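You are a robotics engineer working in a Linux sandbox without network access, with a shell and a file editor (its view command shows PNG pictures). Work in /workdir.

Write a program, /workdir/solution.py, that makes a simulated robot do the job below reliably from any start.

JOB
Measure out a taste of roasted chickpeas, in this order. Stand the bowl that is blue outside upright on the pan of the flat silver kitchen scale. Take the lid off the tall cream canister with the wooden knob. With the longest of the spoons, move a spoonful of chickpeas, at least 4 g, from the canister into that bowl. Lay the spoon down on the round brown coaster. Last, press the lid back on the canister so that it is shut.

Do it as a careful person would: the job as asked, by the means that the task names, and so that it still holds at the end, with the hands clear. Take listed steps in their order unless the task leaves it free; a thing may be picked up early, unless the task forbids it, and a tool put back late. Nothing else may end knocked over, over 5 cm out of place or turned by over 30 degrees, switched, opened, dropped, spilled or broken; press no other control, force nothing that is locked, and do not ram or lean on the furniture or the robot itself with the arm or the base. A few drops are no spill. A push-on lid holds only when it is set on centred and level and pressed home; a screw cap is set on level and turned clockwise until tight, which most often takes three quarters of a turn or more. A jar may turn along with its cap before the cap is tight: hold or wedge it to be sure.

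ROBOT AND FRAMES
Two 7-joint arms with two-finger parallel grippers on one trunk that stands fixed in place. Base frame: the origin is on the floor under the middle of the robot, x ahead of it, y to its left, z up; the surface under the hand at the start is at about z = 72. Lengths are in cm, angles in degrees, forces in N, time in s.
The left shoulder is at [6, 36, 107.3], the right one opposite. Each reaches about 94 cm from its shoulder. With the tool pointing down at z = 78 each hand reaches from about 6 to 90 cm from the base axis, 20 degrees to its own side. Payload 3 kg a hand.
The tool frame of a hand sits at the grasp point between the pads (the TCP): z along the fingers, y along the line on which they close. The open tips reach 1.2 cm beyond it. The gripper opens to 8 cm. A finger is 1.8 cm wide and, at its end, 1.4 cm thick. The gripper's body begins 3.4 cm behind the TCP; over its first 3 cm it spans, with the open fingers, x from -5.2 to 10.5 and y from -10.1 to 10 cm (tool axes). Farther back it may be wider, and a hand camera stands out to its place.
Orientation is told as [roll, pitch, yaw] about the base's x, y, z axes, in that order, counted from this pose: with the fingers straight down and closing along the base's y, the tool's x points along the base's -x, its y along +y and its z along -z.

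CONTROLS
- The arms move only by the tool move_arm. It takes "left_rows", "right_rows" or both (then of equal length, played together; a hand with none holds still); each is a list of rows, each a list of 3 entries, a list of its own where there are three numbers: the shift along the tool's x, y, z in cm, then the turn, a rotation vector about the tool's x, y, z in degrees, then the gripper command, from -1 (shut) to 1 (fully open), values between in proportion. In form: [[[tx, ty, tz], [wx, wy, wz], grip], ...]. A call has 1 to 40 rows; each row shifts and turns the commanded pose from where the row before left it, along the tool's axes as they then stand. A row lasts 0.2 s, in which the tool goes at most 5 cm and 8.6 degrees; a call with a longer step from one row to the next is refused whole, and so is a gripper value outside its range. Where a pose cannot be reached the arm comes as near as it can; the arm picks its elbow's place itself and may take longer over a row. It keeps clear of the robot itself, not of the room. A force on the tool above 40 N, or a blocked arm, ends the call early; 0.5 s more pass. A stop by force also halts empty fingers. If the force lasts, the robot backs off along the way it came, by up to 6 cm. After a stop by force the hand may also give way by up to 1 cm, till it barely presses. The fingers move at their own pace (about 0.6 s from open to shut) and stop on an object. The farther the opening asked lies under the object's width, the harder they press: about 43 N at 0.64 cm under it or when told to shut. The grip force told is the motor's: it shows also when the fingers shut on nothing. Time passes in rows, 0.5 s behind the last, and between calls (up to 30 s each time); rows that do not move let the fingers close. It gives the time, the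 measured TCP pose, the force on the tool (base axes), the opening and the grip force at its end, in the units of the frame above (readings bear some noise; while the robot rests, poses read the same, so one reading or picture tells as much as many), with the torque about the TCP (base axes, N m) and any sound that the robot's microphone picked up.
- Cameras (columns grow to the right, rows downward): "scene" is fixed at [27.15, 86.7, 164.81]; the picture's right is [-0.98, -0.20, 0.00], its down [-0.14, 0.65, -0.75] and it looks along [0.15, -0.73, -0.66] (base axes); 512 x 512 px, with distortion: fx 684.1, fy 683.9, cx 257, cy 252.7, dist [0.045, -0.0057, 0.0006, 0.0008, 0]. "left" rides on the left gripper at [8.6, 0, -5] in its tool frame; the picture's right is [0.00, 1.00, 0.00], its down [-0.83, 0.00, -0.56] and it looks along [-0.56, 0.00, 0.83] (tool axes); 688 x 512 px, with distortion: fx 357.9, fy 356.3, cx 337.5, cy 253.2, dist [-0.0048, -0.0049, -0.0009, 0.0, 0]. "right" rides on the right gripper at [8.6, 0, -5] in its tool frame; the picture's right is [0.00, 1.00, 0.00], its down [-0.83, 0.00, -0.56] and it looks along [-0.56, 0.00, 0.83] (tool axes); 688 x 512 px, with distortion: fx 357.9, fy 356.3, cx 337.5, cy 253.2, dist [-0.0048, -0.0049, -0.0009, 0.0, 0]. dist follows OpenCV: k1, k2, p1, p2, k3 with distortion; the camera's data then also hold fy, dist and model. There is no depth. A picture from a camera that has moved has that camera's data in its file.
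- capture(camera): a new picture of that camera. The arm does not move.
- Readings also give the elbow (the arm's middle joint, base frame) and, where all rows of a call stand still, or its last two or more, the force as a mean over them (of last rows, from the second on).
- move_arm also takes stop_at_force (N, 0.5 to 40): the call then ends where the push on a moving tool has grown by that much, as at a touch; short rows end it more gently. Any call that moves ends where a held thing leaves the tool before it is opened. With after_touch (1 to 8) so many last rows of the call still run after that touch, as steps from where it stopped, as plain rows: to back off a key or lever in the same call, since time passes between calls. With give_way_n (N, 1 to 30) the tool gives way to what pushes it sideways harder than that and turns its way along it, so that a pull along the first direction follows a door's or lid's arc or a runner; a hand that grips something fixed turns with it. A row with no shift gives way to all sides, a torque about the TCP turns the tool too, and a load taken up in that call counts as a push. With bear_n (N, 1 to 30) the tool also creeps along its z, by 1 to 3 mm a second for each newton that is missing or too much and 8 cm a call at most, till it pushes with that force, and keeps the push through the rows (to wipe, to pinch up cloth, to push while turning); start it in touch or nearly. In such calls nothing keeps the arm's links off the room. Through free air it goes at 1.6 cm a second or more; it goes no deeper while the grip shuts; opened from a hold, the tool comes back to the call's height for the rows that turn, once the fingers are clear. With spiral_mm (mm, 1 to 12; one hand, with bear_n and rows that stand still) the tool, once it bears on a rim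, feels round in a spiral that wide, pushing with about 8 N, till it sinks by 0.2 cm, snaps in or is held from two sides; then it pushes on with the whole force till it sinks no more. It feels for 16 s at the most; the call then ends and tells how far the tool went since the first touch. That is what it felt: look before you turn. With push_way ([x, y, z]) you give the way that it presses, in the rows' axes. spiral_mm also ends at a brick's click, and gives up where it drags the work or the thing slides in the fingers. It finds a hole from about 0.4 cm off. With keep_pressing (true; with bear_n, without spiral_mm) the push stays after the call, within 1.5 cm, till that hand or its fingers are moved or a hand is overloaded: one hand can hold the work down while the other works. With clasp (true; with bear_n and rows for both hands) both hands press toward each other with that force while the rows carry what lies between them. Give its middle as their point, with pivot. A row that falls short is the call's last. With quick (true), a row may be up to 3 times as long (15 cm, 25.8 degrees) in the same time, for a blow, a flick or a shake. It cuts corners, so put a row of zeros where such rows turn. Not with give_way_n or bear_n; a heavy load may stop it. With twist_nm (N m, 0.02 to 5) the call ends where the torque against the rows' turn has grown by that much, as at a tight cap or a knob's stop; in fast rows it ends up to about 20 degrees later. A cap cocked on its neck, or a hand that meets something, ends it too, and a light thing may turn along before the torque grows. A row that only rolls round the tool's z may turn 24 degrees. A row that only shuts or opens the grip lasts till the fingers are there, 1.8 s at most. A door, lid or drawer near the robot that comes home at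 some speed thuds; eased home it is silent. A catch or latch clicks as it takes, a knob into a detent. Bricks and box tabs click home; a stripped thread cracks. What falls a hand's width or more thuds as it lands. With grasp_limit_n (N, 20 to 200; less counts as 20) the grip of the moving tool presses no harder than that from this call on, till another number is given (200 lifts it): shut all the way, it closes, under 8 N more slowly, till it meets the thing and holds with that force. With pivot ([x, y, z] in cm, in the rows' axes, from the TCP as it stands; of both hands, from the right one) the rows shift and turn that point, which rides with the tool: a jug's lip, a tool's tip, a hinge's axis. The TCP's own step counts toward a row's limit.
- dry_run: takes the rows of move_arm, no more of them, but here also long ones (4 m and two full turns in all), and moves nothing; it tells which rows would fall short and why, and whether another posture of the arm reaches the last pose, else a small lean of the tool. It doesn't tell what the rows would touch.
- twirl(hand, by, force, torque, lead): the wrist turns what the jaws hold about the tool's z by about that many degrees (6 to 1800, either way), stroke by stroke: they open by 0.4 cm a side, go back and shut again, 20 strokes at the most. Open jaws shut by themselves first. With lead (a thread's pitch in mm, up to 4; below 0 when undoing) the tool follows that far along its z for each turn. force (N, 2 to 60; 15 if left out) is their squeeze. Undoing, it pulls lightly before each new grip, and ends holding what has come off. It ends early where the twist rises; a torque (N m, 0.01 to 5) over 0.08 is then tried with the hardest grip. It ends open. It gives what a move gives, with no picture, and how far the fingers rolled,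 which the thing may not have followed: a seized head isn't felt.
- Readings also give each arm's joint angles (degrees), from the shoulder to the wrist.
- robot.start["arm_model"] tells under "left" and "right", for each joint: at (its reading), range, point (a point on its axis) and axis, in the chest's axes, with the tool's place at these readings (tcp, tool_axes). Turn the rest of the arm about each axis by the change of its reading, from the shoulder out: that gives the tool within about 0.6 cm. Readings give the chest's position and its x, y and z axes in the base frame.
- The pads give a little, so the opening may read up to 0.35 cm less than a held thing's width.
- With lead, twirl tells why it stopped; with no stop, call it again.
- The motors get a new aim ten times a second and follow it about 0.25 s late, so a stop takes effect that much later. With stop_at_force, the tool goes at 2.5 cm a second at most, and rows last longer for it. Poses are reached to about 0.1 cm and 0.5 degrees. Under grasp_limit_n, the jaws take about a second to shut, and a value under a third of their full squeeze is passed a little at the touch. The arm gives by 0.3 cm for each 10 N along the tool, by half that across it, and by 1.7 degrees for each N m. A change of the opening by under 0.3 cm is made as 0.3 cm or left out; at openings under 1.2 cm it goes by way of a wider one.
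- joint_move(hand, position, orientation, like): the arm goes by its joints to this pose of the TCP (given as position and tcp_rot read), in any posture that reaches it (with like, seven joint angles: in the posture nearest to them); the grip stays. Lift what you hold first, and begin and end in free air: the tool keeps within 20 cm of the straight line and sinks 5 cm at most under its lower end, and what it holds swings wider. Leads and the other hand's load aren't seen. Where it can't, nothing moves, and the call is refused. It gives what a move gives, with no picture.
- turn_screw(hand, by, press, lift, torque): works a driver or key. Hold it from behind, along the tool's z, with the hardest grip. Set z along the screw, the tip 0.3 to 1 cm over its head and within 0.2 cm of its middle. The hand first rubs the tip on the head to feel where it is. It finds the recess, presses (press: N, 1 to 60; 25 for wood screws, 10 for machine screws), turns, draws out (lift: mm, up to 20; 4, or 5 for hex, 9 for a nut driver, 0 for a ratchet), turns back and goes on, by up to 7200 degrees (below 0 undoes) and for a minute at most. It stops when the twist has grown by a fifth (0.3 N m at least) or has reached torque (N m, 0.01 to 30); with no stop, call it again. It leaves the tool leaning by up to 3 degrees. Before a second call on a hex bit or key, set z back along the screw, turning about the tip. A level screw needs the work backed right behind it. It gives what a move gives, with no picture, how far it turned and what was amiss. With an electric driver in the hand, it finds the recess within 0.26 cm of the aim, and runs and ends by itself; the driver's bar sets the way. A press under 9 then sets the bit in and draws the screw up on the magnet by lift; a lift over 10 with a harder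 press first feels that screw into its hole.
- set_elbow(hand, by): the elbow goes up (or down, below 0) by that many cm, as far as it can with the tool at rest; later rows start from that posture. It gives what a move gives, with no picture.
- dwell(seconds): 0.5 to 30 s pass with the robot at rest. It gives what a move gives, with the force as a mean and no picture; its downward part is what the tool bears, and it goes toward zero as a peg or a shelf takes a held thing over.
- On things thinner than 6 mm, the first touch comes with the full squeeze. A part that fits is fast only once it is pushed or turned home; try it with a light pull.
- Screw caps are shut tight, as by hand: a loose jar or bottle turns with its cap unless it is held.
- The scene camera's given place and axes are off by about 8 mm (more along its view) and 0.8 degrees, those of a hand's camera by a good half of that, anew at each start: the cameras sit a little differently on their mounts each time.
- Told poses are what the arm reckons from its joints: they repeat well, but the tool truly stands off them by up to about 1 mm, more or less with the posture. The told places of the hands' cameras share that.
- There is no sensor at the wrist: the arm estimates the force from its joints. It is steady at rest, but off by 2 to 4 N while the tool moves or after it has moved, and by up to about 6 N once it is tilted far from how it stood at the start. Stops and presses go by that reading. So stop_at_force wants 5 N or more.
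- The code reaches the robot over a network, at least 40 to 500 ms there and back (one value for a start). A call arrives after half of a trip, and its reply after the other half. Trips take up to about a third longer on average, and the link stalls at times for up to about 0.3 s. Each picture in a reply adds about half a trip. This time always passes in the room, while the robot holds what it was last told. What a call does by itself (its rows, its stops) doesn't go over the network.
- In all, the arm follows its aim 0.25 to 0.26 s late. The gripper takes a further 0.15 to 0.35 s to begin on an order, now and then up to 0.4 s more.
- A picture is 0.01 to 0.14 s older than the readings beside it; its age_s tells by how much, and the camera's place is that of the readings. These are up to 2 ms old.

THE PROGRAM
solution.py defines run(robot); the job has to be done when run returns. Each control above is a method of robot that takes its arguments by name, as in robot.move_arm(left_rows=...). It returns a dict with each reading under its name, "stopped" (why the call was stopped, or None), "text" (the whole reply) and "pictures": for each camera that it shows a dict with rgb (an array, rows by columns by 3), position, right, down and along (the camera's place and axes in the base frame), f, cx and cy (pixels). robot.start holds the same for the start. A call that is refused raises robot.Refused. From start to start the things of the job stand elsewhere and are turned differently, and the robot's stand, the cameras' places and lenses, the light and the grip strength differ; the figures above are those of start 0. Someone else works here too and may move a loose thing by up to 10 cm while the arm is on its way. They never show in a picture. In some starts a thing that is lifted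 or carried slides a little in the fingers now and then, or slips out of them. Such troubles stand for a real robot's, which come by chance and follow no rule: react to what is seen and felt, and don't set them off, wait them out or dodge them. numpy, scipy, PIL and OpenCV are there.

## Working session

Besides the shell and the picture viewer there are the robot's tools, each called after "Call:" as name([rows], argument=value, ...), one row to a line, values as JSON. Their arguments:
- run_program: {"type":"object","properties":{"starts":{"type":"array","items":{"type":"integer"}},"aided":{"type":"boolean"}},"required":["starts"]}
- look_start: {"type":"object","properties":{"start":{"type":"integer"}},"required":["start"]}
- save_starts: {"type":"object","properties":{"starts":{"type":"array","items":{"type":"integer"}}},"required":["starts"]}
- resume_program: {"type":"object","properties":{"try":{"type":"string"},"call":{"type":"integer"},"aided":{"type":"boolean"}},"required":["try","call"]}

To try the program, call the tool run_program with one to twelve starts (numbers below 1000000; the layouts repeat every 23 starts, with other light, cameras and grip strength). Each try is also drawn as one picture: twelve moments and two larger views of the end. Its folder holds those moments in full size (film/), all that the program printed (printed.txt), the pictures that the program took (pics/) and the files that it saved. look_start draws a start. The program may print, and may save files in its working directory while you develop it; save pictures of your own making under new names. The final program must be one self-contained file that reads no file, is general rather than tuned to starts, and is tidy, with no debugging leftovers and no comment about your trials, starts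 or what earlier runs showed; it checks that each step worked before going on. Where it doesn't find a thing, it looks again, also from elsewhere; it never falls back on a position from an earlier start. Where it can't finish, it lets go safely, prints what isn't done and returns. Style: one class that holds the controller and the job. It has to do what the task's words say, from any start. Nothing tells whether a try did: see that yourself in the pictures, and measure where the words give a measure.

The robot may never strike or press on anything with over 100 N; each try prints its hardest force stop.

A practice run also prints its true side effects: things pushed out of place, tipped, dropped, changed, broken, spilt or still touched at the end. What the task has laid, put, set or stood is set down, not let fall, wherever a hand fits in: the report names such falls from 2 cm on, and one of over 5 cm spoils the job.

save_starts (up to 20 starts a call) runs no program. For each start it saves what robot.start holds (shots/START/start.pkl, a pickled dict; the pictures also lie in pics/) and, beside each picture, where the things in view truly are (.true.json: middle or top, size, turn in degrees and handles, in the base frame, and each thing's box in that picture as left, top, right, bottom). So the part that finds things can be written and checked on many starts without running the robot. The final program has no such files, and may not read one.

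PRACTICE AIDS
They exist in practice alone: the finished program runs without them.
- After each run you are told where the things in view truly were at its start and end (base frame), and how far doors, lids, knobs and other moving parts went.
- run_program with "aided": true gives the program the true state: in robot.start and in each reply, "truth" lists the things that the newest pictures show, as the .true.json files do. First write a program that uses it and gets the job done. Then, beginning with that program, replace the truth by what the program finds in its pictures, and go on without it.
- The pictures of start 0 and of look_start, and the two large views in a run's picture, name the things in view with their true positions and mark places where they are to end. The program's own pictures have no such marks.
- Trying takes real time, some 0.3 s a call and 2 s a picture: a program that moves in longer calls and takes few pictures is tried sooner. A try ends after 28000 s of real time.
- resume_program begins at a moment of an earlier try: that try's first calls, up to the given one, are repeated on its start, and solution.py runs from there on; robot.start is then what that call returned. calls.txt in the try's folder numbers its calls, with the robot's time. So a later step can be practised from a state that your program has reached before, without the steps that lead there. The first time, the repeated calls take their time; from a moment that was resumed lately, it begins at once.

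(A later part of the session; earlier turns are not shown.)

Call:
run_program(starts=[157,158,159,160,161,162,163,164,165,166,167,168])

```text
start 157: the program ran to its end; ended at 233 s after 132 calls; force stops 0; side effects: none; picture: runs/052_start157/film.png
truly, at the start (base frame, cm): rinsing bowl middle [49.1, 17.9, 75.4], turned -178.0 degrees; kitchen scale pan top [50.8, -21.0, 73.8], turned -90.0 degrees; chickpea canister middle [73.4, 13.4, 78.7], turned 176.0 degrees; spoon middle [50.6, -1.8, 72.9], turned 28.0 degrees; coaster middle [78.6, -0.4, 72.3], turned -3.0 degrees; lid middle [73.4, 13.4, 86.3], turned 176.0 degrees; mug middle [71.4, 38.2, 84.4], turned -114.0 degrees; kitchen scale middle [49.0, -21.0, 72.9], turned -90.0 degrees; saucer middle [67.5, -30.5, 72.9], turned -90.0 degrees; mug middle [78.3, 37.5, 84.4], turned -128.0 degrees; kitchen scale tare button middle [40.4, -26.5, 73.9], slid to -0.0 (shut 0.0, open 0.2); teaspoon middle [78.0, -31.0, 72.7], turned 93.0 degrees; paper napkin middle [72.5, 49.9, 81.2], its own corners [[65.7, 56.6, 83.7], [65.4, 43.0, 83.4], [80.4, 43.1, 80.8], [80.4, 56.7, 80.8]], 100% lying open; paper napkin middle [72.5, 49.9, 81.0], its own corners [[65.7, 56.7, 83.5], [65.4, 43.1, 83.2], [80.4, 43.2, 80.7], [80.4, 56.8, 80.7]], 98% lying open; paper napkin middle [72.5, 49.9, 80.9], its own corners [[65.6, 56.6, 83.3], [65.4, 43.1, 83.1], [80.4, 43.1, 80.6], [80.4, 56.7, 80.6]], 100% lying open; paper napkin middle [72.5, 49.9, 80.8], its own corners [[65.6, 56.7, 83.2], [65.4, 43.1, 82.9], [80.4, 43.2, 80.5], [80.4, 56.8, 80.5]], 97% lying open
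truly, at the end (base frame, cm): rinsing bowl middle [50.7, -22.8, 77.2], turned 155.0 degrees; kitchen scale pan top [50.8, -21.0, 73.8], turned -90.0 degrees; chickpea canister middle [73.3, 13.4, 78.7], turned 176.0 degrees; spoon middle [76.0, -1.7, 73.2], turned 29.0 degrees; coaster middle [78.3, 0.0, 72.3], turned -5.0 degrees
truly, parts that move: kitchen scale tare button slides from 0 (shut) to 2 (open) mm: -0 at the start, -0 to -0 on the way, -0 at the end
Done, with 9 g of chickpeas in the bowl.

start 158: the program ran to its end; ended at 235 s after 137 calls; force stops 0; side effects: none; picture: runs/052_start158/film.png
truly, at the start (base frame, cm): rinsing bowl middle [41.5, 16.1, 75.4], turned -58.0 degrees; kitchen scale pan top [50.8, -26.0, 73.8], turned -90.0 degrees; chickpea canister middle [63.0, -10.2, 78.7], turned 171.0 degrees; spoon middle [43.4, -1.0, 72.9], turned -10.0 degrees; coaster middle [79.3, -7.7, 72.3], turned 48.0 degrees; mug middle [71.4, 33.2, 84.4], turned -114.0 degrees; lid middle [63.0, -10.2, 86.3], turned 171.0 degrees; kitchen scale middle [49.0, -26.0, 72.9], turned -90.0 degrees; kitchen scale tare button middle [40.4, -31.5, 73.9], slid to -0.0 (shut 0.0, open 0.2); mug middle [78.3, 32.5, 84.4], turned -128.0 degrees; paper napkin middle [72.5, 44.9, 81.2], its own corners [[65.7, 51.6, 83.7], [65.4, 38.0, 83.4], [80.4, 38.1, 80.8], [80.4, 51.7, 80.8]], 100% lying open; paper napkin middle [72.5, 44.9, 81.0], its own corners [[65.7, 51.7, 83.5], [65.4, 38.1, 83.2], [80.4, 38.2, 80.7], [80.4, 51.8, 80.7]], 98% lying open; paper napkin middle [72.5, 44.9, 80.9], its own corners [[65.6, 51.6, 83.3], [65.4, 38.1, 83.1], [80.4, 38.1, 80.6], [80.4, 51.7, 80.6]], 100% lying open; saucer middle [67.5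, -35.5, 72.9], turned -90.0 degrees; tea cup middle [87.2, 33.1, 83.6], turned -97.0 degrees; serving tray middle [85.0, 40.0, 82.0], turned -90.0 degrees
truly, at the end (base frame, cm): rinsing bowl middle [50.9, -25.8, 77.2], turned -100.0 degrees; kitchen scale pan top [50.8, -26.0, 73.8], turned -90.0 degrees; chickpea canister middle [63.0, -10.3, 78.7], turned 171.0 degrees; spoon middle [79.0, -10.7, 73.2], turned 88.0 degrees; coaster middle [79.3, -7.7, 72.3], turned 48.0 degrees
truly, parts that move: kitchen scale tare button slides from 0 (shut) to 2 (open) mm: -0 at the start, -0 to -0 on the way, -0 at the end
Done, with 13 g of chickpeas in the bowl.

start 159: the program ran to its end; ended at 252 s after 146 calls; force stops 0; side effects: none; picture: runs/052_start159/film.png
truly, at the start (base frame, cm): rinsing bowl middle [36.9, 11.5, 75.4], turned -2.0 degrees; kitchen scale pan top [45.8, -26.0, 73.8], turned -90.0 degrees; chickpea canister middle [70.2, -7.1, 78.7], turned 125.0 degrees; spoon middle [39.7, -6.6, 72.9], turned -39.0 degrees; coaster middle [57.1, 10.5, 72.3], turned -167.0 degrees; mug middle [66.4, 33.2, 84.4], turned -114.0 degrees; mug middle [73.3, 32.5, 84.4], turned -128.0 degrees; lid middle [70.2, -7.1, 86.3], turned 125.0 degrees; tea cup middle [82.2, 33.1, 83.6], turned -97.0 degrees; kitchen scale middle [44.0, -26.0, 72.9], turned -90.0 degrees; paper napkin middle [67.5, 44.9, 81.2], its own corners [[60.7, 51.6, 83.7], [60.4, 38.0, 83.4], [75.4, 38.1, 80.8], [75.4, 51.7, 80.8]], 100% lying open; paper napkin middle [67.5, 44.9, 81.0], its own corners [[60.7, 51.7, 83.5], [60.4, 38.1, 83.2], [75.4, 38.2, 80.7], [75.4, 51.8, 80.7]], 98% lying open; paper napkin middle [67.5, 44.9, 80.9], its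 own corners [[60.6, 51.6, 83.3], [60.4, 38.1, 83.1], [75.4, 38.1, 80.6], [75.4, 51.7, 80.6]], 100% lying open; paper napkin middle [67.5, 44.9, 80.8], its own corners [[60.6, 51.7, 83.2], [60.4, 38.1, 82.9], [75.4, 38.2, 80.5], [75.4, 51.8, 80.5]], 97% lying open; saucer middle [62.5, -35.5, 72.9], turned -90.0 degrees; serving tray middle [80.0, 40.0, 82.0], turned -90.0 degrees
truly, at the end (base frame, cm): rinsing bowl middle [45.7, -26.3, 77.2], turned 50.0 degrees; kitchen scale pan top [45.8, -26.0, 73.8], turned -90.0 degrees; chickpea canister middle [70.1, -7.3, 78.7], turned 125.0 degrees; spoon middle [54.2, 12.2, 73.2], turned -31.0 degrees; coaster middle [57.6, 10.2, 72.3], turned -167.0 degrees
truly, parts that move: kitchen scale tare button slides from 0 (shut) to 2 (open) mm: -0 at the start, -0 to -0 on the way, -0 at the end
Done, with 9 g of chickpeas in the bowl.

start 160: the program ran to its end; ended at 229 s after 135 calls; force stops 0; side effects: none; picture: runs/052_start160/film.png
truly, at the start (base frame, cm): rinsing bowl middle [39.3, 22.5, 75.4], turned 68.0 degrees; kitchen scale pan top [45.8, -21.0, 73.8], turned -90.0 degrees; chickpea canister middle [66.0, -6.0, 78.7], turned -171.0 degrees; spoon middle [44.0, 1.0, 72.9], turned 65.0 degrees; coaster middle [82.7, 3.7, 72.3], turned 1.0 degrees; lid middle [66.0, -6.0, 86.3], turned -171.0 degrees; mug middle [66.4, 38.2, 84.4], turned -114.0 degrees; mug middle [73.3, 37.5, 84.4], turned -128.0 degrees; saucer middle [62.5, -30.5, 72.9], turned -90.0 degrees; teaspoon middle [73.0, -31.0, 72.7], turned 93.0 degrees; kitchen scale middle [44.0, -21.0, 72.9], turned -90.0 degrees; paper napkin middle [67.5, 49.9, 81.2], its own corners [[60.7, 56.6, 83.7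], [60.4, 43.0, 83.4], [75.4, 43.1, 80.8], [75.4, 56.7, 80.8]], 100% lying open; paper napkin middle [67.5, 49.9, 81.0], its own corners [[60.7, 56.7, 83.5], [60.4, 43.1, 83.2], [75.4, 43.2, 80.7], [75.4, 56.8, 80.7]], 98% lying open; paper napkin middle [67.5, 49.9, 80.9], its own corners [[60.6, 56.6, 83.3], [60.4, 43.1, 83.1], [75.4, 43.1, 80.6], [75.4, 56.7, 80.6]], 100% lying open; paper napkin middle [67.5, 49.9, 80.8], its own corners [[60.6, 56.7, 83.2], [60.4, 43.1, 82.9], [75.4, 43.2, 80.5], [75.4, 56.8, 80.5]], 97% lying open; teaspoon middle [77.0, -31.0, 72.7], turned 86.0 degrees
truly, at the end (base frame, cm): rinsing bowl middle [45.9, -22.3, 77.2], turned -38.0 degrees; kitchen scale pan top [45.8, -21.0, 73.8], turned -90.0 degrees; chickpea canister middle [66.1, -6.1, 78.7], turned -171.0 degrees; spoon middle [82.0, 6.3, 73.2], turned -77.0 degrees; coaster middle [82.3, 3.6, 72.3], turned 3.0 degrees
truly, parts that move: kitchen scale tare button slides from 0 (shut) to 2 (open) mm: -0 at the start, -0 to -0 on the way, -0 at the end
Done, with 14 g of chickpeas in the bowl.

start 161: the program ran to its end; ended at 294 s after 174 calls; force stops 0; side effects: none; picture: runs/052_start161/film.png
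truly, at the start (base frame, cm): rinsing bowl middle [40.9, 17.2, 75.4], turned 161.0 degrees; kitchen scale pan top [50.8, -26.0, 73.8], turned -90.0 degrees; chickpea canister middle [67.4, -2.2, 78.7], turned 103.0 degrees; spoon middle [41.5, -3.7, 72.9], turned 42.0 degrees; coaster middle [67.8, 11.9, 72.3], turned 109.0 degrees; mug middle [71.4, 33.2, 84.4], turned -114.0 degrees; mug middle [78.3, 32.5, 84.4], turned -128.0 degrees; lid middle [67.4, -2.2, 86.3], turned 103.0 degrees; kitchen scale middle [49.0, -26.0, 72.9], turned -90.0 degrees; kitchen scale tare button middle [40.4, -31.5, 73.9], slid to -0.0 (shut 0.0, open 0.2); paper napkin middle [72.5, 44.9, 81.2], its own corners [[65.7, 51.6, 83.7], [65.4, 38.0, 83.4], [80.4, 38.1, 80.8], [80.4, 51.7, 80.8]], 100% lying open; paper napkin middle [72.5, 44.9, 81.0], its own corners [[65.7, 51.7, 83.5], [65.4, 38.1, 83.2], [80.4, 38.2, 80.7], [80.4, 51.8, 80.7]], 98% lying open; paper napkin middle [72.5, 44.9, 80.9], its own corners [[65.6, 51.6, 83.3], [65.4, 38.1, 83.1], [80.4, 38.1, 80.6], [80.4, 51.7, 80.6]], 100% lying open; paper napkin middle [72.5, 44.9, 80.8], its own corners [[65.6, 51.7, 83.2], [65.4, 38.1, 82.9], [80.4, 38.2, 80.5], [80.4, 51.8, 80.5]], 97% lying open; tea cup middle [87.2, 33.1, 83.6], turned -97.0 degrees; serving tray middle [85.0, 40.0, 82.0], turned -90.0 degrees
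truly, at the end (base frame, cm): rinsing bowl middle [50.8, -26.0, 77.2], turned 145.0 degrees; kitchen scale pan top [50.8, -26.0, 73.8], turned -90.0 degrees; chickpea canister middle [67.6, -2.1, 78.7], turned 103.0 degrees; spoon middle [64.4, 12.9, 73.2], turned -17.0 degrees; coaster middle [67.9, 11.9, 72.3], turned 109.0 degrees
truly, parts that move: kitchen scale tare button slides from 0 (shut) to 2 (open) mm: -0 at the start, -0 to -0 on the way, -0 at the end
Trouble: the spoon slipped out of the fingers.
Done, with 7 g of chickpeas in the bowl.

start 162: the program ran to its end; ended at 403 s after 221 calls; force stops 0; side effects: none; picture: runs/052_start162/film.png
truly, at the start (base frame, cm): rinsing bowl middle [38.5, 17.4, 75.4], turned 91.0 degrees; kitchen scale pan top [50.8, -21.0, 73.8], turned -90.0 degrees; chickpea canister middle [66.4, -3.8, 78.7], turned -56.0 degrees; spoon middle [44.7, 4.8, 72.9], turned -4.0 degrees; coaster middle [77.6, 17.9, 72.3], turned 10.0 degrees; lid middle [66.4, -3.8, 86.3], turned -56.0 degrees; kitchen scale middle [49.0, -21.0, 72.9], turned -90.0 degrees; mug middle [71.4, 38.2, 84.4], turned -114.0 degrees; kitchen scale tare button middle [40.4, -26.5, 73.9], slid to -0.0 (shut 0.0, open 0.2); saucer middle [67.5, -30.5, 72.9], turned -90.0 degrees; mug middle [78.3, 37.5, 84.4], turned -128.0 degrees; paper napkin middle [72.5, 49.9, 81.2], its own corners [[65.7, 56.6, 83.7], [65.4, 43.0, 83.4], [80.4, 43.1, 80.8], [80.4, 56.7, 80.8]], 100% lying open; paper napkin middle [72.5, 49.9, 80.9], its own corners [[65.6, 56.6, 83.3], [65.4, 43.1, 83.1], [80.4, 43.1, 80.6], [80.4, 56.7, 80.6]], 100% lying open; teaspoon middle [78.0, -31.0, 72.7], turned 93.0 degrees; saucer middle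 [67.5, -47.0, 72.9], turned -90.0 degrees; tea cup middle [87.2, 38.1, 83.6], turned -97.0 degrees
truly, at the end (base frame, cm): rinsing bowl middle [50.8, -21.1, 77.2], turned 34.0 degrees; kitchen scale pan top [50.8, -21.0, 73.8], turned -90.0 degrees; chickpea canister middle [66.9, -3.4, 78.7], turned -56.0 degrees; spoon middle [75.6, 15.8, 73.2], turned 43.0 degrees; coaster middle [77.8, 17.7, 72.3], turned 11.0 degrees
truly, parts that move: kitchen scale tare button slides from 0 (shut) to 2 (open) mm: -0 at the start, -0 to -0 on the way, -0 at the end
Trouble: the bowl slipped out of the fingers.
Trouble: the bowl slipped out of the fingers.
Trouble: the bowl slipped out of the fingers.
Trouble: the spoon slipped out of the fingers.
Done, with 10 g of chickpeas in the bowl.

start 163: the program ran to its end; ended at 305 s after 154 calls; force stops 0; side effects: none; picture: runs/052_start163/film.png
truly, at the start (base frame, cm): rinsing bowl middle [52.8, 22.7, 75.4], turned -160.0 degrees; kitchen scale pan top [55.8, -21.0, 73.8], turned -90.0 degrees; chickpea canister middle [69.8, -2.8, 78.7], turned -47.0 degrees; spoon middle [45.6, -0.7, 72.9], turned -122.0 degrees; coaster middle [87.7, 14.8, 72.3], turned 23.0 degrees; lid middle [69.8, -2.8, 86.3], turned -47.0 degrees; mug middle [76.4, 38.2, 84.4], turned -114.0 degrees; mug middle [83.3, 37.5, 84.4], turned -128.0 degrees; kitchen scale middle [54.0, -21.0, 72.9], turned -90.0 degrees; kitchen scale tare button middle [45.4, -26.5, 73.9], slid to -0.0 (shut 0.0, open 0.2); paper napkin middle [77.5, 49.9, 81.2], its own corners [[70.7, 56.6, 83.7], [70.4, 43.0, 83.4], [85.4, 43.1, 80.8], [85.4, 56.7, 80.8]], 100% lying open; paper napkin middle [77.5, 49.9, 81.0],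 its own corners [[70.7, 56.7, 83.5], [70.4, 43.1, 83.2], [85.4, 43.2, 80.7], [85.4, 56.8, 80.7]], 98% lying open; paper napkin middle [77.5, 49.9, 80.9], its own corners [[70.6, 56.6, 83.3], [70.4, 43.1, 83.1], [85.4, 43.1, 80.6], [85.4, 56.7, 80.6]], 100% lying open; paper napkin middle [77.5, 49.9, 80.8], its own corners [[70.6, 56.7, 83.2], [70.4, 43.1, 82.9], [85.4, 43.2, 80.5], [85.4, 56.8, 80.5]], 97% lying open; saucer middle [72.5, -30.5, 72.9], turned -90.0 degrees; tea cup middle [92.2, 38.1, 83.6], turned -97.0 degrees
truly, at the end (base frame, cm): rinsing bowl middle [56.1, -21.1, 77.2], turned 125.0 degrees; kitchen scale pan top [55.8, -21.0, 73.8], turned -90.0 degrees; chickpea canister middle [69.9, -2.8, 78.7], turned -47.0 degrees; spoon middle [84.8, 14.2, 73.2], turned 13.0 degrees; coaster middle [87.6, 14.6, 72.3], turned 24.0 degrees
truly, parts that move: kitchen scale tare button slides from 0 (shut) to 2 (open) mm: -0 at the start, -0 to -0 on the way, -0 at the end
Done, with 9 g of chickpeas in the bowl.

start 164: the program ran to its end; ended at 237 s after 142 calls; force stops 0; side effects: none; picture: runs/052_start164/film.png
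truly, at the start (base frame, cm): rinsing bowl middle [41.6, 25.0, 75.4], turned -88.0 degrees; kitchen scale pan top [50.8, -16.0, 73.8], turned -90.0 degrees; chickpea canister middle [69.9, 0.7, 78.7], turned -59.0 degrees; spoon middle [48.3, 6.2, 72.9], turned -64.0 degrees; coaster middle [90.6, 12.2, 72.3], turned -1.0 degrees; lid middle [69.9, 0.7, 86.3], turned -59.0 degrees; mug middle [71.4, 43.2, 84.4], turned -114.0 degrees; kitchen scale middle [49.0, -16.0, 72.9], turned -90.0 degrees; kitchen scale tare button middle [40.4, -21.5, 73.9], slid to -0.0 (shut 0.0, open 0.2); mug middle [78.3, 42.5, 84.4], turned -128.0 degrees; saucer middle [67.5, -25.5, 72.9], turned -90.0 degrees; paper napkin middle [72.5, 54.9, 81.2], its own corners [[65.7, 61.6, 83.7], [65.4, 48.0, 83.4], [80.4, 48.1, 80.8], [80.4, 61.7, 80.8]], 100% lying open; paper napkin middle [72.5, 54.9, 80.9], its own corners [[65.6, 61.6, 83.3], [65.4, 48.1, 83.1], [80.4, 48.1, 80.6], [80.4, 61.7, 80.6]], 100% lying open; teaspoon middle [78.0, -26.0, 72.7], turned 93.0 degrees; tea cup middle [87.3, 43.1, 83.6], turned -97.0 degrees; teaspoon middle [82.0, -26.0, 72.7], turned 86.0 degrees
truly, at the end (base frame, cm): rinsing bowl middle [50.8, -15.8, 77.2], turned 167.0 degrees; kitchen scale pan top [50.8, -16.0, 73.8], turned -90.0 degrees; chickpea canister middle [70.1, 0.7, 78.7], turned -59.0 degrees; spoon middle [87.8, 12.3, 73.2], turned -4.0 degrees; coaster middle [90.5, 11.8, 72.3], turned 1.0 degrees
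truly, parts that move: kitchen scale tare button slides from 0 (shut) to 2 (open) mm: -0 at the start, -0 to -0 on the way, -0 at the end
Done, with 10 g of chickpeas in the bowl.

start 165: the program ran to its end; ended at 308 s after 166 calls; force stops 0; side effects: none; picture: runs/052_start165/film.png
truly, at the start (base frame, cm): rinsing bowl middle [51.8, 9.2, 75.4], turned -4.0 degrees; kitchen scale pan top [55.8, -26.0, 73.8], turned -90.0 degrees; chickpea canister middle [78.2, -12.6, 78.7], turned 170.0 degrees; spoon middle [50.6, -9.4, 72.9], turned 22.0 degrees; coaster middle [86.9, 9.1, 72.3], turned 16.0 degrees; kitchen scale middle [54.0, -26.0, 72.9], turned -90.0 degrees; mug middle [76.4, 33.2, 84.4], turned -114.0 degrees; kitchen scale tare button middle [45.4, -31.5, 73.9], slid to -0.0 (shut 0.0, open 0.2); lid middle [78.2, -12.6, 86.3], turned 170.0 degrees; saucer middle [72.5, -35.5, 72.9], turned -90.0 degrees; mug middle [83.3, 32.5, 84.4], turned -128.0 degrees; paper napkin middle [77.5, 44.9, 81.2], its own corners [[70.7, 51.6, 83.7], [70.4, 38.0, 83.4], [85.4, 38.1, 80.8], [85.4, 51.7, 80.8]], 100% lying open; paper napkin middle [77.5, 44.9, 80.9], its own corners [[70.6, 51.6, 83.3], [70.4, 38.1, 83.1], [85.4, 38.1, 80.6], [85.4, 51.7, 80.6]], 100% lying open; teaspoon middle [83.0, -36.0, 72.7], turned 93.0 degrees; saucer middle [72.5, -52.0, 72.9], turned -90.0 degrees; teaspoon middle [87.0, -36.0, 72.7], turned 86.0 degrees
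truly, at the end (base frame, cm): rinsing bowl middle [55.6, -27.5, 77.2], turned -35.0 degrees; kitchen scale pan top [55.8, -26.0, 73.8], turned -90.0 degrees; chickpea canister middle [78.1, -12.6, 78.7], turned 170.0 degrees; spoon middle [84.3, 8.5, 73.2], turned 13.0 degrees; coaster middle [87.0, 8.7, 72.3], turned 16.0 degrees
truly, parts that move: kitchen scale tare button slides from 0 (shut) to 2 (open) mm: -0 at the start, -0 to -0 on the way, -0 at the end
Done, with 11 g of chickpeas in the bowl.

start 166: the program ran to its end; ended at 313 s after 159 calls; force stops 0; side effects: none; picture: runs/052_start166/film.png
truly, at the start (base frame, cm): rinsing bowl middle [39.4, 27.0, 75.4], turned -80.0 degrees; kitchen scale pan top [45.8, -16.0, 73.8], turned -90.0 degrees; chickpea canister middle [67.8, 3.5, 78.7], turned -111.0 degrees; spoon middle [36.8, 6.0, 72.9], turned 38.0 degrees; coaster middle [58.8, 17.7, 72.3], turned -11.0 degrees; kitchen scale middle [44.0, -16.0, 72.9], turned -90.0 degrees; lid middle [67.8, 3.5, 86.3], turned -111.0 degrees; mug middle [66.4, 43.2, 84.4], turned -114.0 degrees; kitchen scale tare button middle [35.4, -21.5, 73.9], slid to -0.0 (shut 0.0, open 0.2); saucer middle [62.5, -25.5, 72.9], turned -90.0 degrees; mug middle [73.3, 42.5, 84.4], turned -128.0 degrees; teaspoon middle [73.0, -26.0, 72.7], turned 93.0 degrees; teaspoon middle [77.0, -26.0, 72.7], turned 86.0 degrees; paper napkin middle [67.5, 54.9, 81.2], its own corners [[60.7, 61.6, 83.7], [60.4, 48.0, 83.4], [75.4, 48.1, 80.8], [75.4, 61.7, 80.8]], 100% lying open; paper napkin middle [67.5, 54.9, 81.0], its own corners [[60.7, 61.7, 83.5], [60.4, 48.1, 83.2], [75.4, 48.2, 80.7], [75.4, 61.8, 80.7]], 98% lying open;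 paper napkin middle [67.5, 54.9, 80.9], its own corners [[60.6, 61.6, 83.3], [60.4, 48.1, 83.1], [75.4, 48.1, 80.6], [75.4, 61.7, 80.6]], 100% lying open
truly, at the end (base frame, cm): rinsing bowl middle [46.0, -15.7, 77.2], turned -129.0 degrees; kitchen scale pan top [45.8, -16.0, 73.8], turned -90.0 degrees; chickpea canister middle [68.0, 3.4, 78.7], turned -111.0 degrees; spoon middle [56.2, 16.6, 73.2], turned 28.0 degrees; coaster middle [58.7, 17.9, 72.3], turned -11.0 degrees
truly, parts that move: kitchen scale tare button slides from 0 (shut) to 2 (open) mm: -0 at the start, -0 to -0 on the way, -0 at the end
Done, with 13 g of chickpeas in the bowl.

start 167: the program ran to its end; ended at 386 s after 227 calls; force stops 0; side effects: none; picture: runs/052_start167/film.png
truly, at the start (base frame, cm): rinsing bowl middle [53.6, 16.9, 75.4], turned -80.0 degrees; kitchen scale pan top [55.8, -21.0, 73.8], turned -90.0 degrees; chickpea canister middle [68.6, -2.5, 78.7], turned 26.0 degrees; spoon middle [48.1, -0.9, 72.9], turned 35.0 degrees; coaster middle [88.6, 14.6, 72.3], turned 166.0 degrees; saucer middle [72.5, -30.5, 72.9], turned -90.0 degrees; kitchen scale middle [54.0, -21.0, 72.9], turned -90.0 degrees; lid middle [68.6, -2.5, 86.3], turned 26.0 degrees; kitchen scale tare button middle [45.4, -26.5, 73.9], slid to -0.0 (shut 0.0, open 0.2); teaspoon middle [83.0, -31.0, 72.7], turned 93.0 degrees; saucer middle [72.5, -47.0, 72.9], turned -90.0 degrees; mug middle [76.4, 38.2, 84.4], turned -114.0 degrees; teaspoon middle [87.0, -31.0, 72.7], turned 86.0 degrees; milk jug middle [93.0, -40.0, 77.0], turned 60.0 degrees; mug middle [83.3, 37.5, 84.4], turned -128.0 degrees; tea bag middle [83.2, -52.5, 72.4], turned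 24.0 degrees
truly, at the end (base frame, cm): rinsing bowl middle [55.7, -22.7, 77.2], turned -27.0 degrees; kitchen scale pan top [55.8, -21.0, 73.8], turned -90.0 degrees; chickpea canister middle [68.9, -2.6, 78.7], turned 26.0 degrees; spoon middle [86.0, 14.1, 73.2], turned 15.0 degrees; coaster middle [88.5, 14.9, 72.3], turned 165.0 degrees
truly, parts that move: kitchen scale tare button slides from 0 (shut) to 2 (open) mm: -0 at the start, -0 to -0 on the way, -0 at the end
Trouble: the bowl slipped out of the fingers.
Trouble: the spoon slipped out of the fingers.
Trouble: the lid slipped out of the fingers.
Done, with 14 g of chickpeas in the bowl.

start 168: the program ran to its end; ended at 261 s after 137 calls; force stops 0; side effects: none; picture: runs/052_start168/film.png
truly, at the start (base frame, cm): rinsing bowl middle [42.6, 21.1, 75.4], turned -142.0 degrees; kitchen scale pan top [50.8, -21.0, 73.8], turned -90.0 degrees; chickpea canister middle [65.9, -3.6, 78.7], turned 129.0 degrees; spoon middle [42.9, 4.4, 72.9], turned -165.0 degrees; coaster middle [90.0, 14.2, 72.3], turned 20.0 degrees; mug middle [71.4, 38.2, 84.4], turned -114.0 degrees; mug middle [78.3, 37.5, 84.4], turned -128.0 degrees; lid middle [65.9, -3.6, 86.3], turned 129.0 degrees; paper napkin middle [72.5, 49.9, 81.2], its own corners [[65.7, 56.6, 83.7], [65.4, 43.0, 83.4], [80.4, 43.1, 80.8], [80.4, 56.7, 80.8]], 100% lying open; paper napkin middle [72.5, 49.9, 81.0], its own corners [[65.7, 56.7, 83.5], [65.4, 43.1, 83.2], [80.4, 43.2, 80.7], [80.4, 56.8, 80.7]], 98% lying open; paper napkin middle [72.5, 49.9, 80.9], its own corners [[65.6, 56.6, 83.3], [65.4, 43.1, 83.1], [80.4, 43.1, 80.6], [80.4, 56.7, 80.6]], 100% lying open; paper napkin middle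 [72.5, 49.9, 80.8], its own corners [[65.6, 56.7, 83.2], [65.4, 43.1, 82.9], [80.4, 43.2, 80.5], [80.4, 56.8, 80.5]], 97% lying open; kitchen scale middle [49.0, -21.0, 72.9], turned -90.0 degrees; tea cup middle [87.2, 38.1, 83.6], turned -97.0 degrees; kitchen scale tare button middle [40.4, -26.5, 73.9], slid to -0.0 (shut 0.0, open 0.2); serving tray middle [85.0, 45.0, 82.0], turned -90.0 degrees
truly, at the end (base frame, cm): rinsing bowl middle [50.9, -20.9, 77.2], turned 145.0 degrees; kitchen scale pan top [50.8, -21.0, 73.8], turned -90.0 degrees; chickpea canister middle [65.9, -3.6, 78.7], turned 129.0 degrees; spoon middle [85.5, 14.2, 73.2], turned 0.0 degrees; coaster middle [90.4, 14.2, 72.3], turned 20.0 degrees
truly, parts that move: kitchen scale tare button slides from 0 (shut) to 2 (open) mm: -0 at the start, -0 to -0 on the way, -0 at the end
Done, with 5 g of chickpeas in the bowl.
```

```bash
cd /workdir/dev; cat ends.py; python3 ends.py 052 0 4 m0.png; python3 ends.py 052 4 8 m1.png; python3 ends.py 052 8 12 m2.png; ls -la m?.png; ls ../runs/052_start168 ../runs/052_start168/film ../runs/052_start168/pics | head -90
```

```text
import sys,glob,cv2,numpy as np
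ims=[]
for d in sorted(glob.glob(f'/workdir/runs/{sys.argv[1]}_start*'))[int(sys.argv[2]):int(sys.argv[3])]:
    sc=cv2.imread(sorted(glob.glob(d+'/film/*.png'))[-1])[170:420,20:400]; P=sorted(glob.glob(d+'/pics/*.png'))
    row=[cv2.resize(sc,(456,300),interpolation=cv2.INTER_CUBIC)]
    row.append(cv2.resize(cv2.imread(P[-1]),(403,300),interpolation=cv2.INTER_AREA))
    f=cv2.imread(d+'/film.png')[600:,690:1230]; row.append(cv2.resize(f,(405,300),interpolation=cv2.INTER_AREA))
    im=np.hstack(row); cv2.putText(im,d.split('_')[-1],(5,15),0,0.6,(0,255,255),2); ims.append(im)
cv2.imwrite(sys.argv[4],np.vstack(ims))
-rw-r--r-- 1 agent agent 1789314 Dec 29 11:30 m0.png
-rw-r--r-- 1 agent agent 1780257 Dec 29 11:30 m1.png
-rw-r--r-- 1 agent agent 1746958 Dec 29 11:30 m2.png
-rw-r--r-- 1 agent agent 2316541 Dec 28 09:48 m3.png
../runs/052_start168:
calls.txt
film
film.png
pics
printed.txt
solution.py

../runs/052_start168/film:
00_0s.png
01_25s.png
02_39s.png
03_55s.png
04_74s.png
05_92s.png
06_108s.png
07_140s.png
08_169s.png
09_203s.png
10_229s.png
11_261s.png

../runs/052_start168/pics:
000_left.json
000_left.png
000_right.json
000_right.png
000_scene.json
000_scene.png
002_left.json
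002_left.png
003_right.json
003_right.png
006_left.json
006_left.png
007_right.json
007_right.png
009_left.json
009_left.png
010_right.json
010_right.png
015_left.json
015_left.png
019_left.json
019_left.png
023_left.json
023_left.png
026_left.json
026_left.png
049_left.json
049_left.png
050_left.json
050_left.png
056_left.json
056_left.png
060_left.json
060_left.png
063_left.json
063_left.png
067_left.json
067_left.png
071_left.json
071_left.png
073_left.json
073_left.png
076_left.json
076_left.png
081_left.json
081_left.png
084_left.json
084_left.png
087_left.json
087_left.png
090_left.json
090_left.png
095_left.json
095_left.png
097_left.json
097_left.png
101_left.json
101_left.png
102_left.json
102_left.png
112_left.json
112_left.png
122_left.json
122_left.png
126_left.json
126_left.png
129_left.json
```

View /workdir/dev/m0.png

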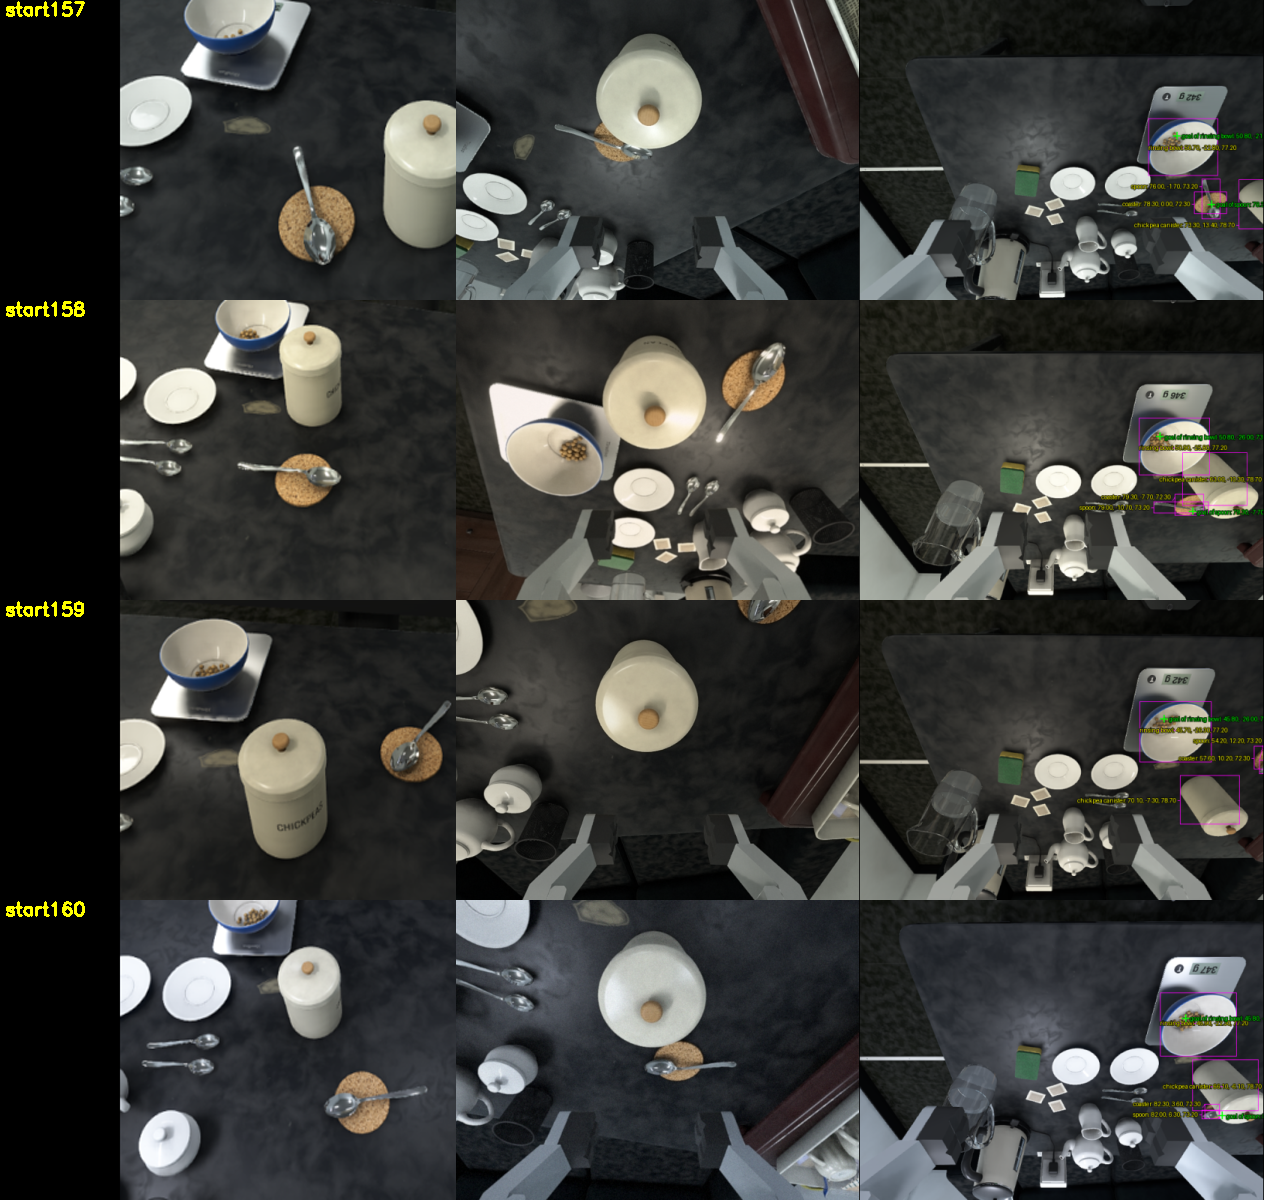

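View /workdir/dev/m1.png

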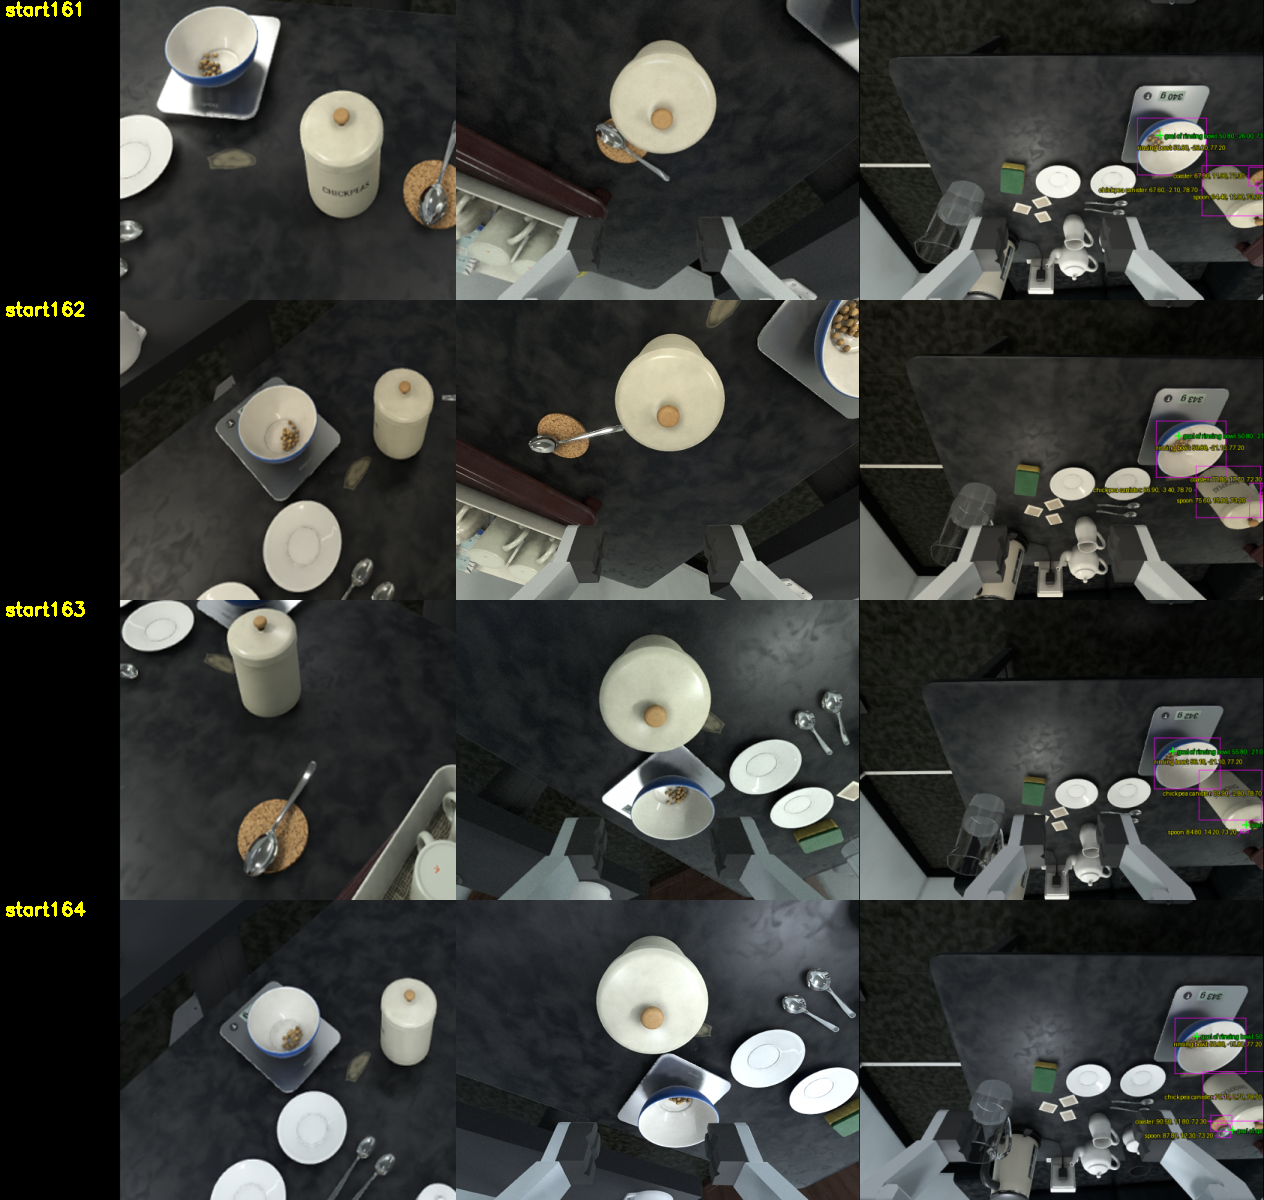

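View /workdir/dev/m2.png

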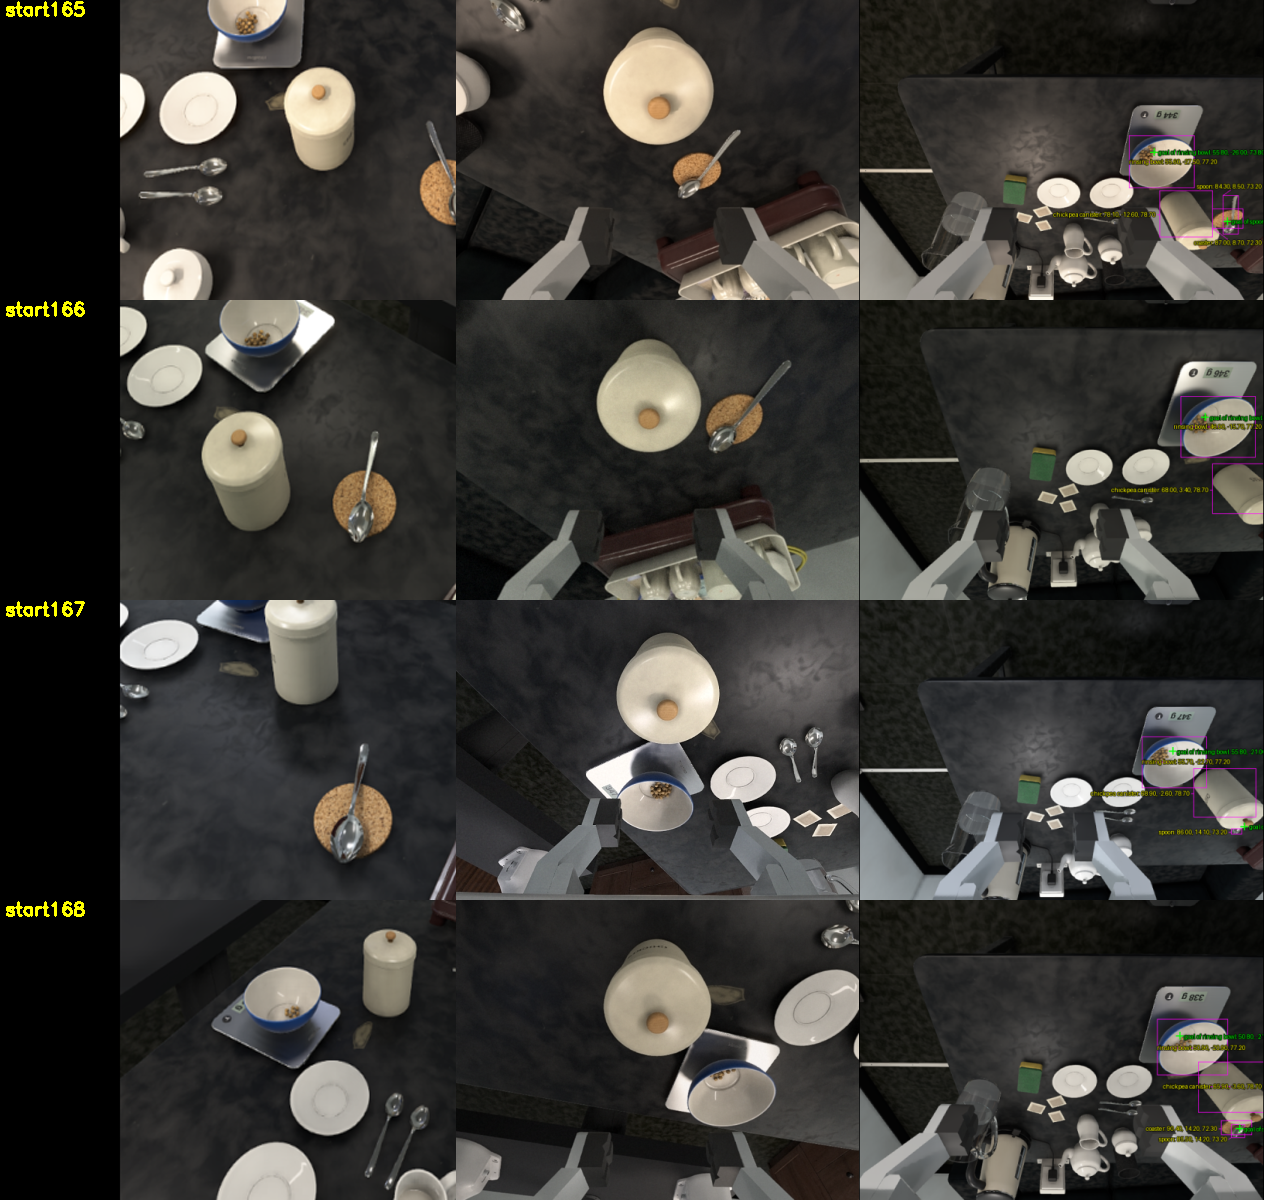

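```bash
cd /workdir/runs/052_start168; cat calls.txt | sed -n 88,120p; ls pics | grep png | tail -14; python3 - <<'E'
import cv2,numpy as np,glob
fs=[glob.glob(f'pics/{n}_*.png')[0] for n in ('095','097','101','102')]
im=[cv2.imread(f) for f in fs]
cv2.imwrite('/workdir/dev/m3.png',np.vstack([np.hstack(im[:2]),np.hstack(im[2:])]))
E
```

```text
88 160.3 s move_arm
89 160.6 s dry_run
90 167.5 s move_arm
91 167.8 s capture
92 169.0 s move_arm
93 176.4 s move_arm
94 178.0 s move_arm
95 179.4 s move_arm
96 180.8 s move_arm
97 181.1 s dry_run
98 184.5 s move_arm
99 184.8 s capture
100 185.3 s dry_run
101 192.3 s move_arm
102 192.6 s capture
103 193.3 s dry_run
104 202.3 s move_arm
105 202.6 s capture
106 203.4 s capture
107 203.9 s dry_run
108 205.1 s move_arm
109 205.4 s capture
110 206.3 s capture
111 207.5 s move_arm
112 213.9 s move_arm
113 215.4 s move_arm
114 217.2 s move_arm
115 220.0 s move_arm
116 220.3 s capture
117 220.8 s capture
118 223.6 s move_arm
119 223.9 s capture
120 225.1 s move_arm
126_left.png
129_left.png
131_left.png
134_left.png
135_left.png
142_left.png
143_left.png
145_left.png
149_left.png
152_left.png
154_left.png
158_left.png
159_left.png
164_left.png
```

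View /workdir/dev/m3.png

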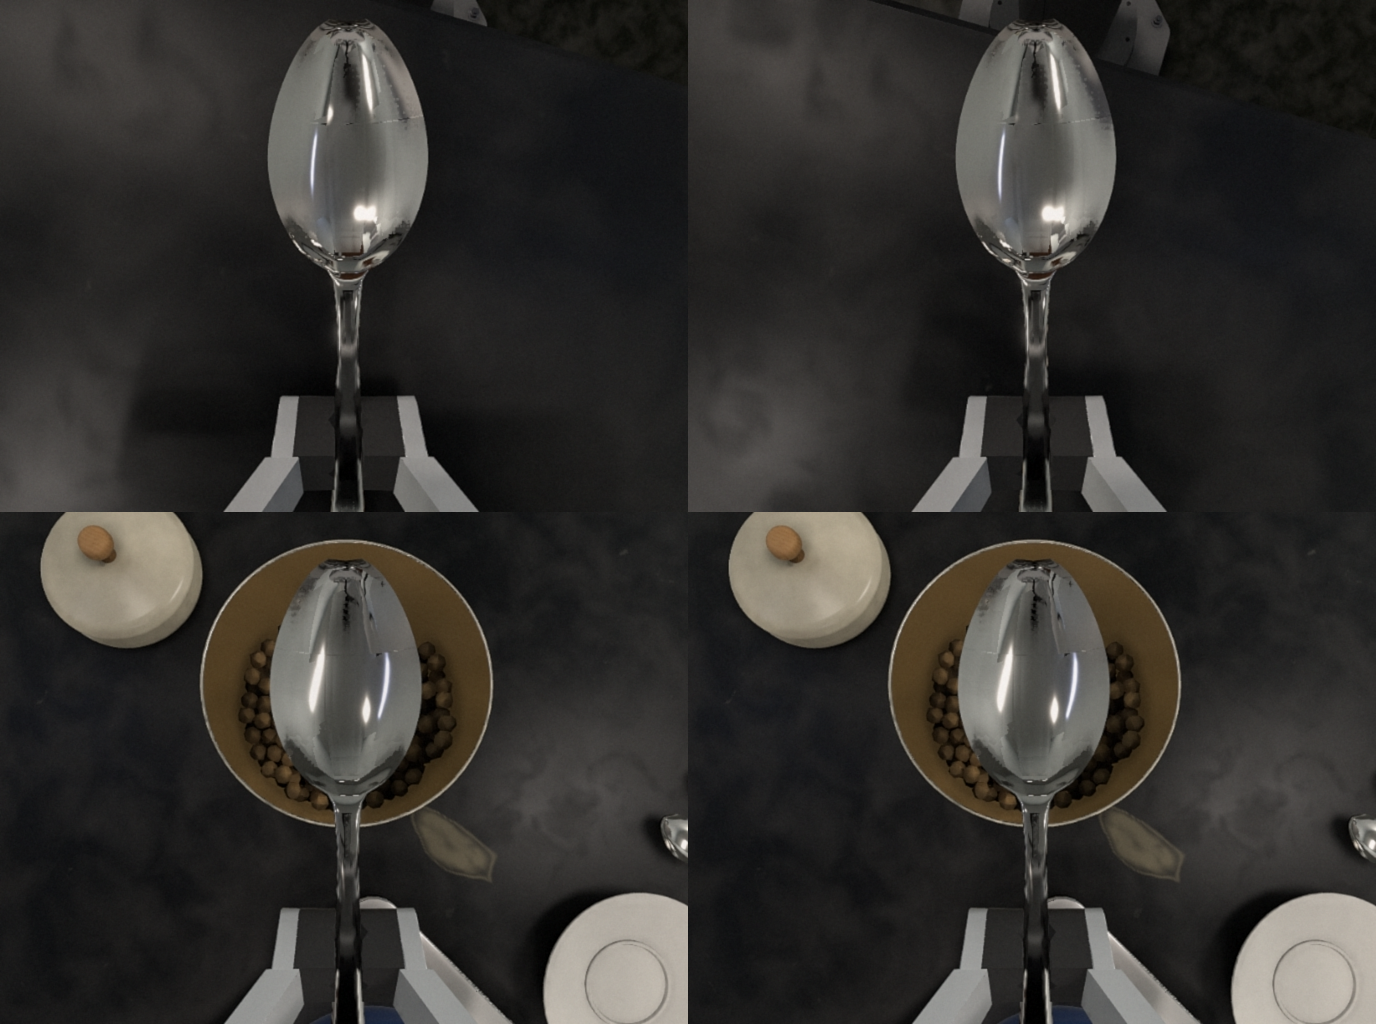

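```bash
cd /workdir/runs/052_start168; python3 - <<'E'
import cv2,numpy as np,glob
fs=[glob.glob(f'pics/{n}_*.png')[0] for n in ('112','122','129','131','134','135','142','143','145')]
im=[cv2.resize(cv2.imread(f),None,fx=.66,fy=.66,interpolation=cv2.INTER_AREA) for f in fs]
cv2.imwrite('/workdir/dev/m3.png',np.vstack([np.hstack(im[i:i+3]) for i in (0,3,6)]))
E
```

```text
(no output)
```

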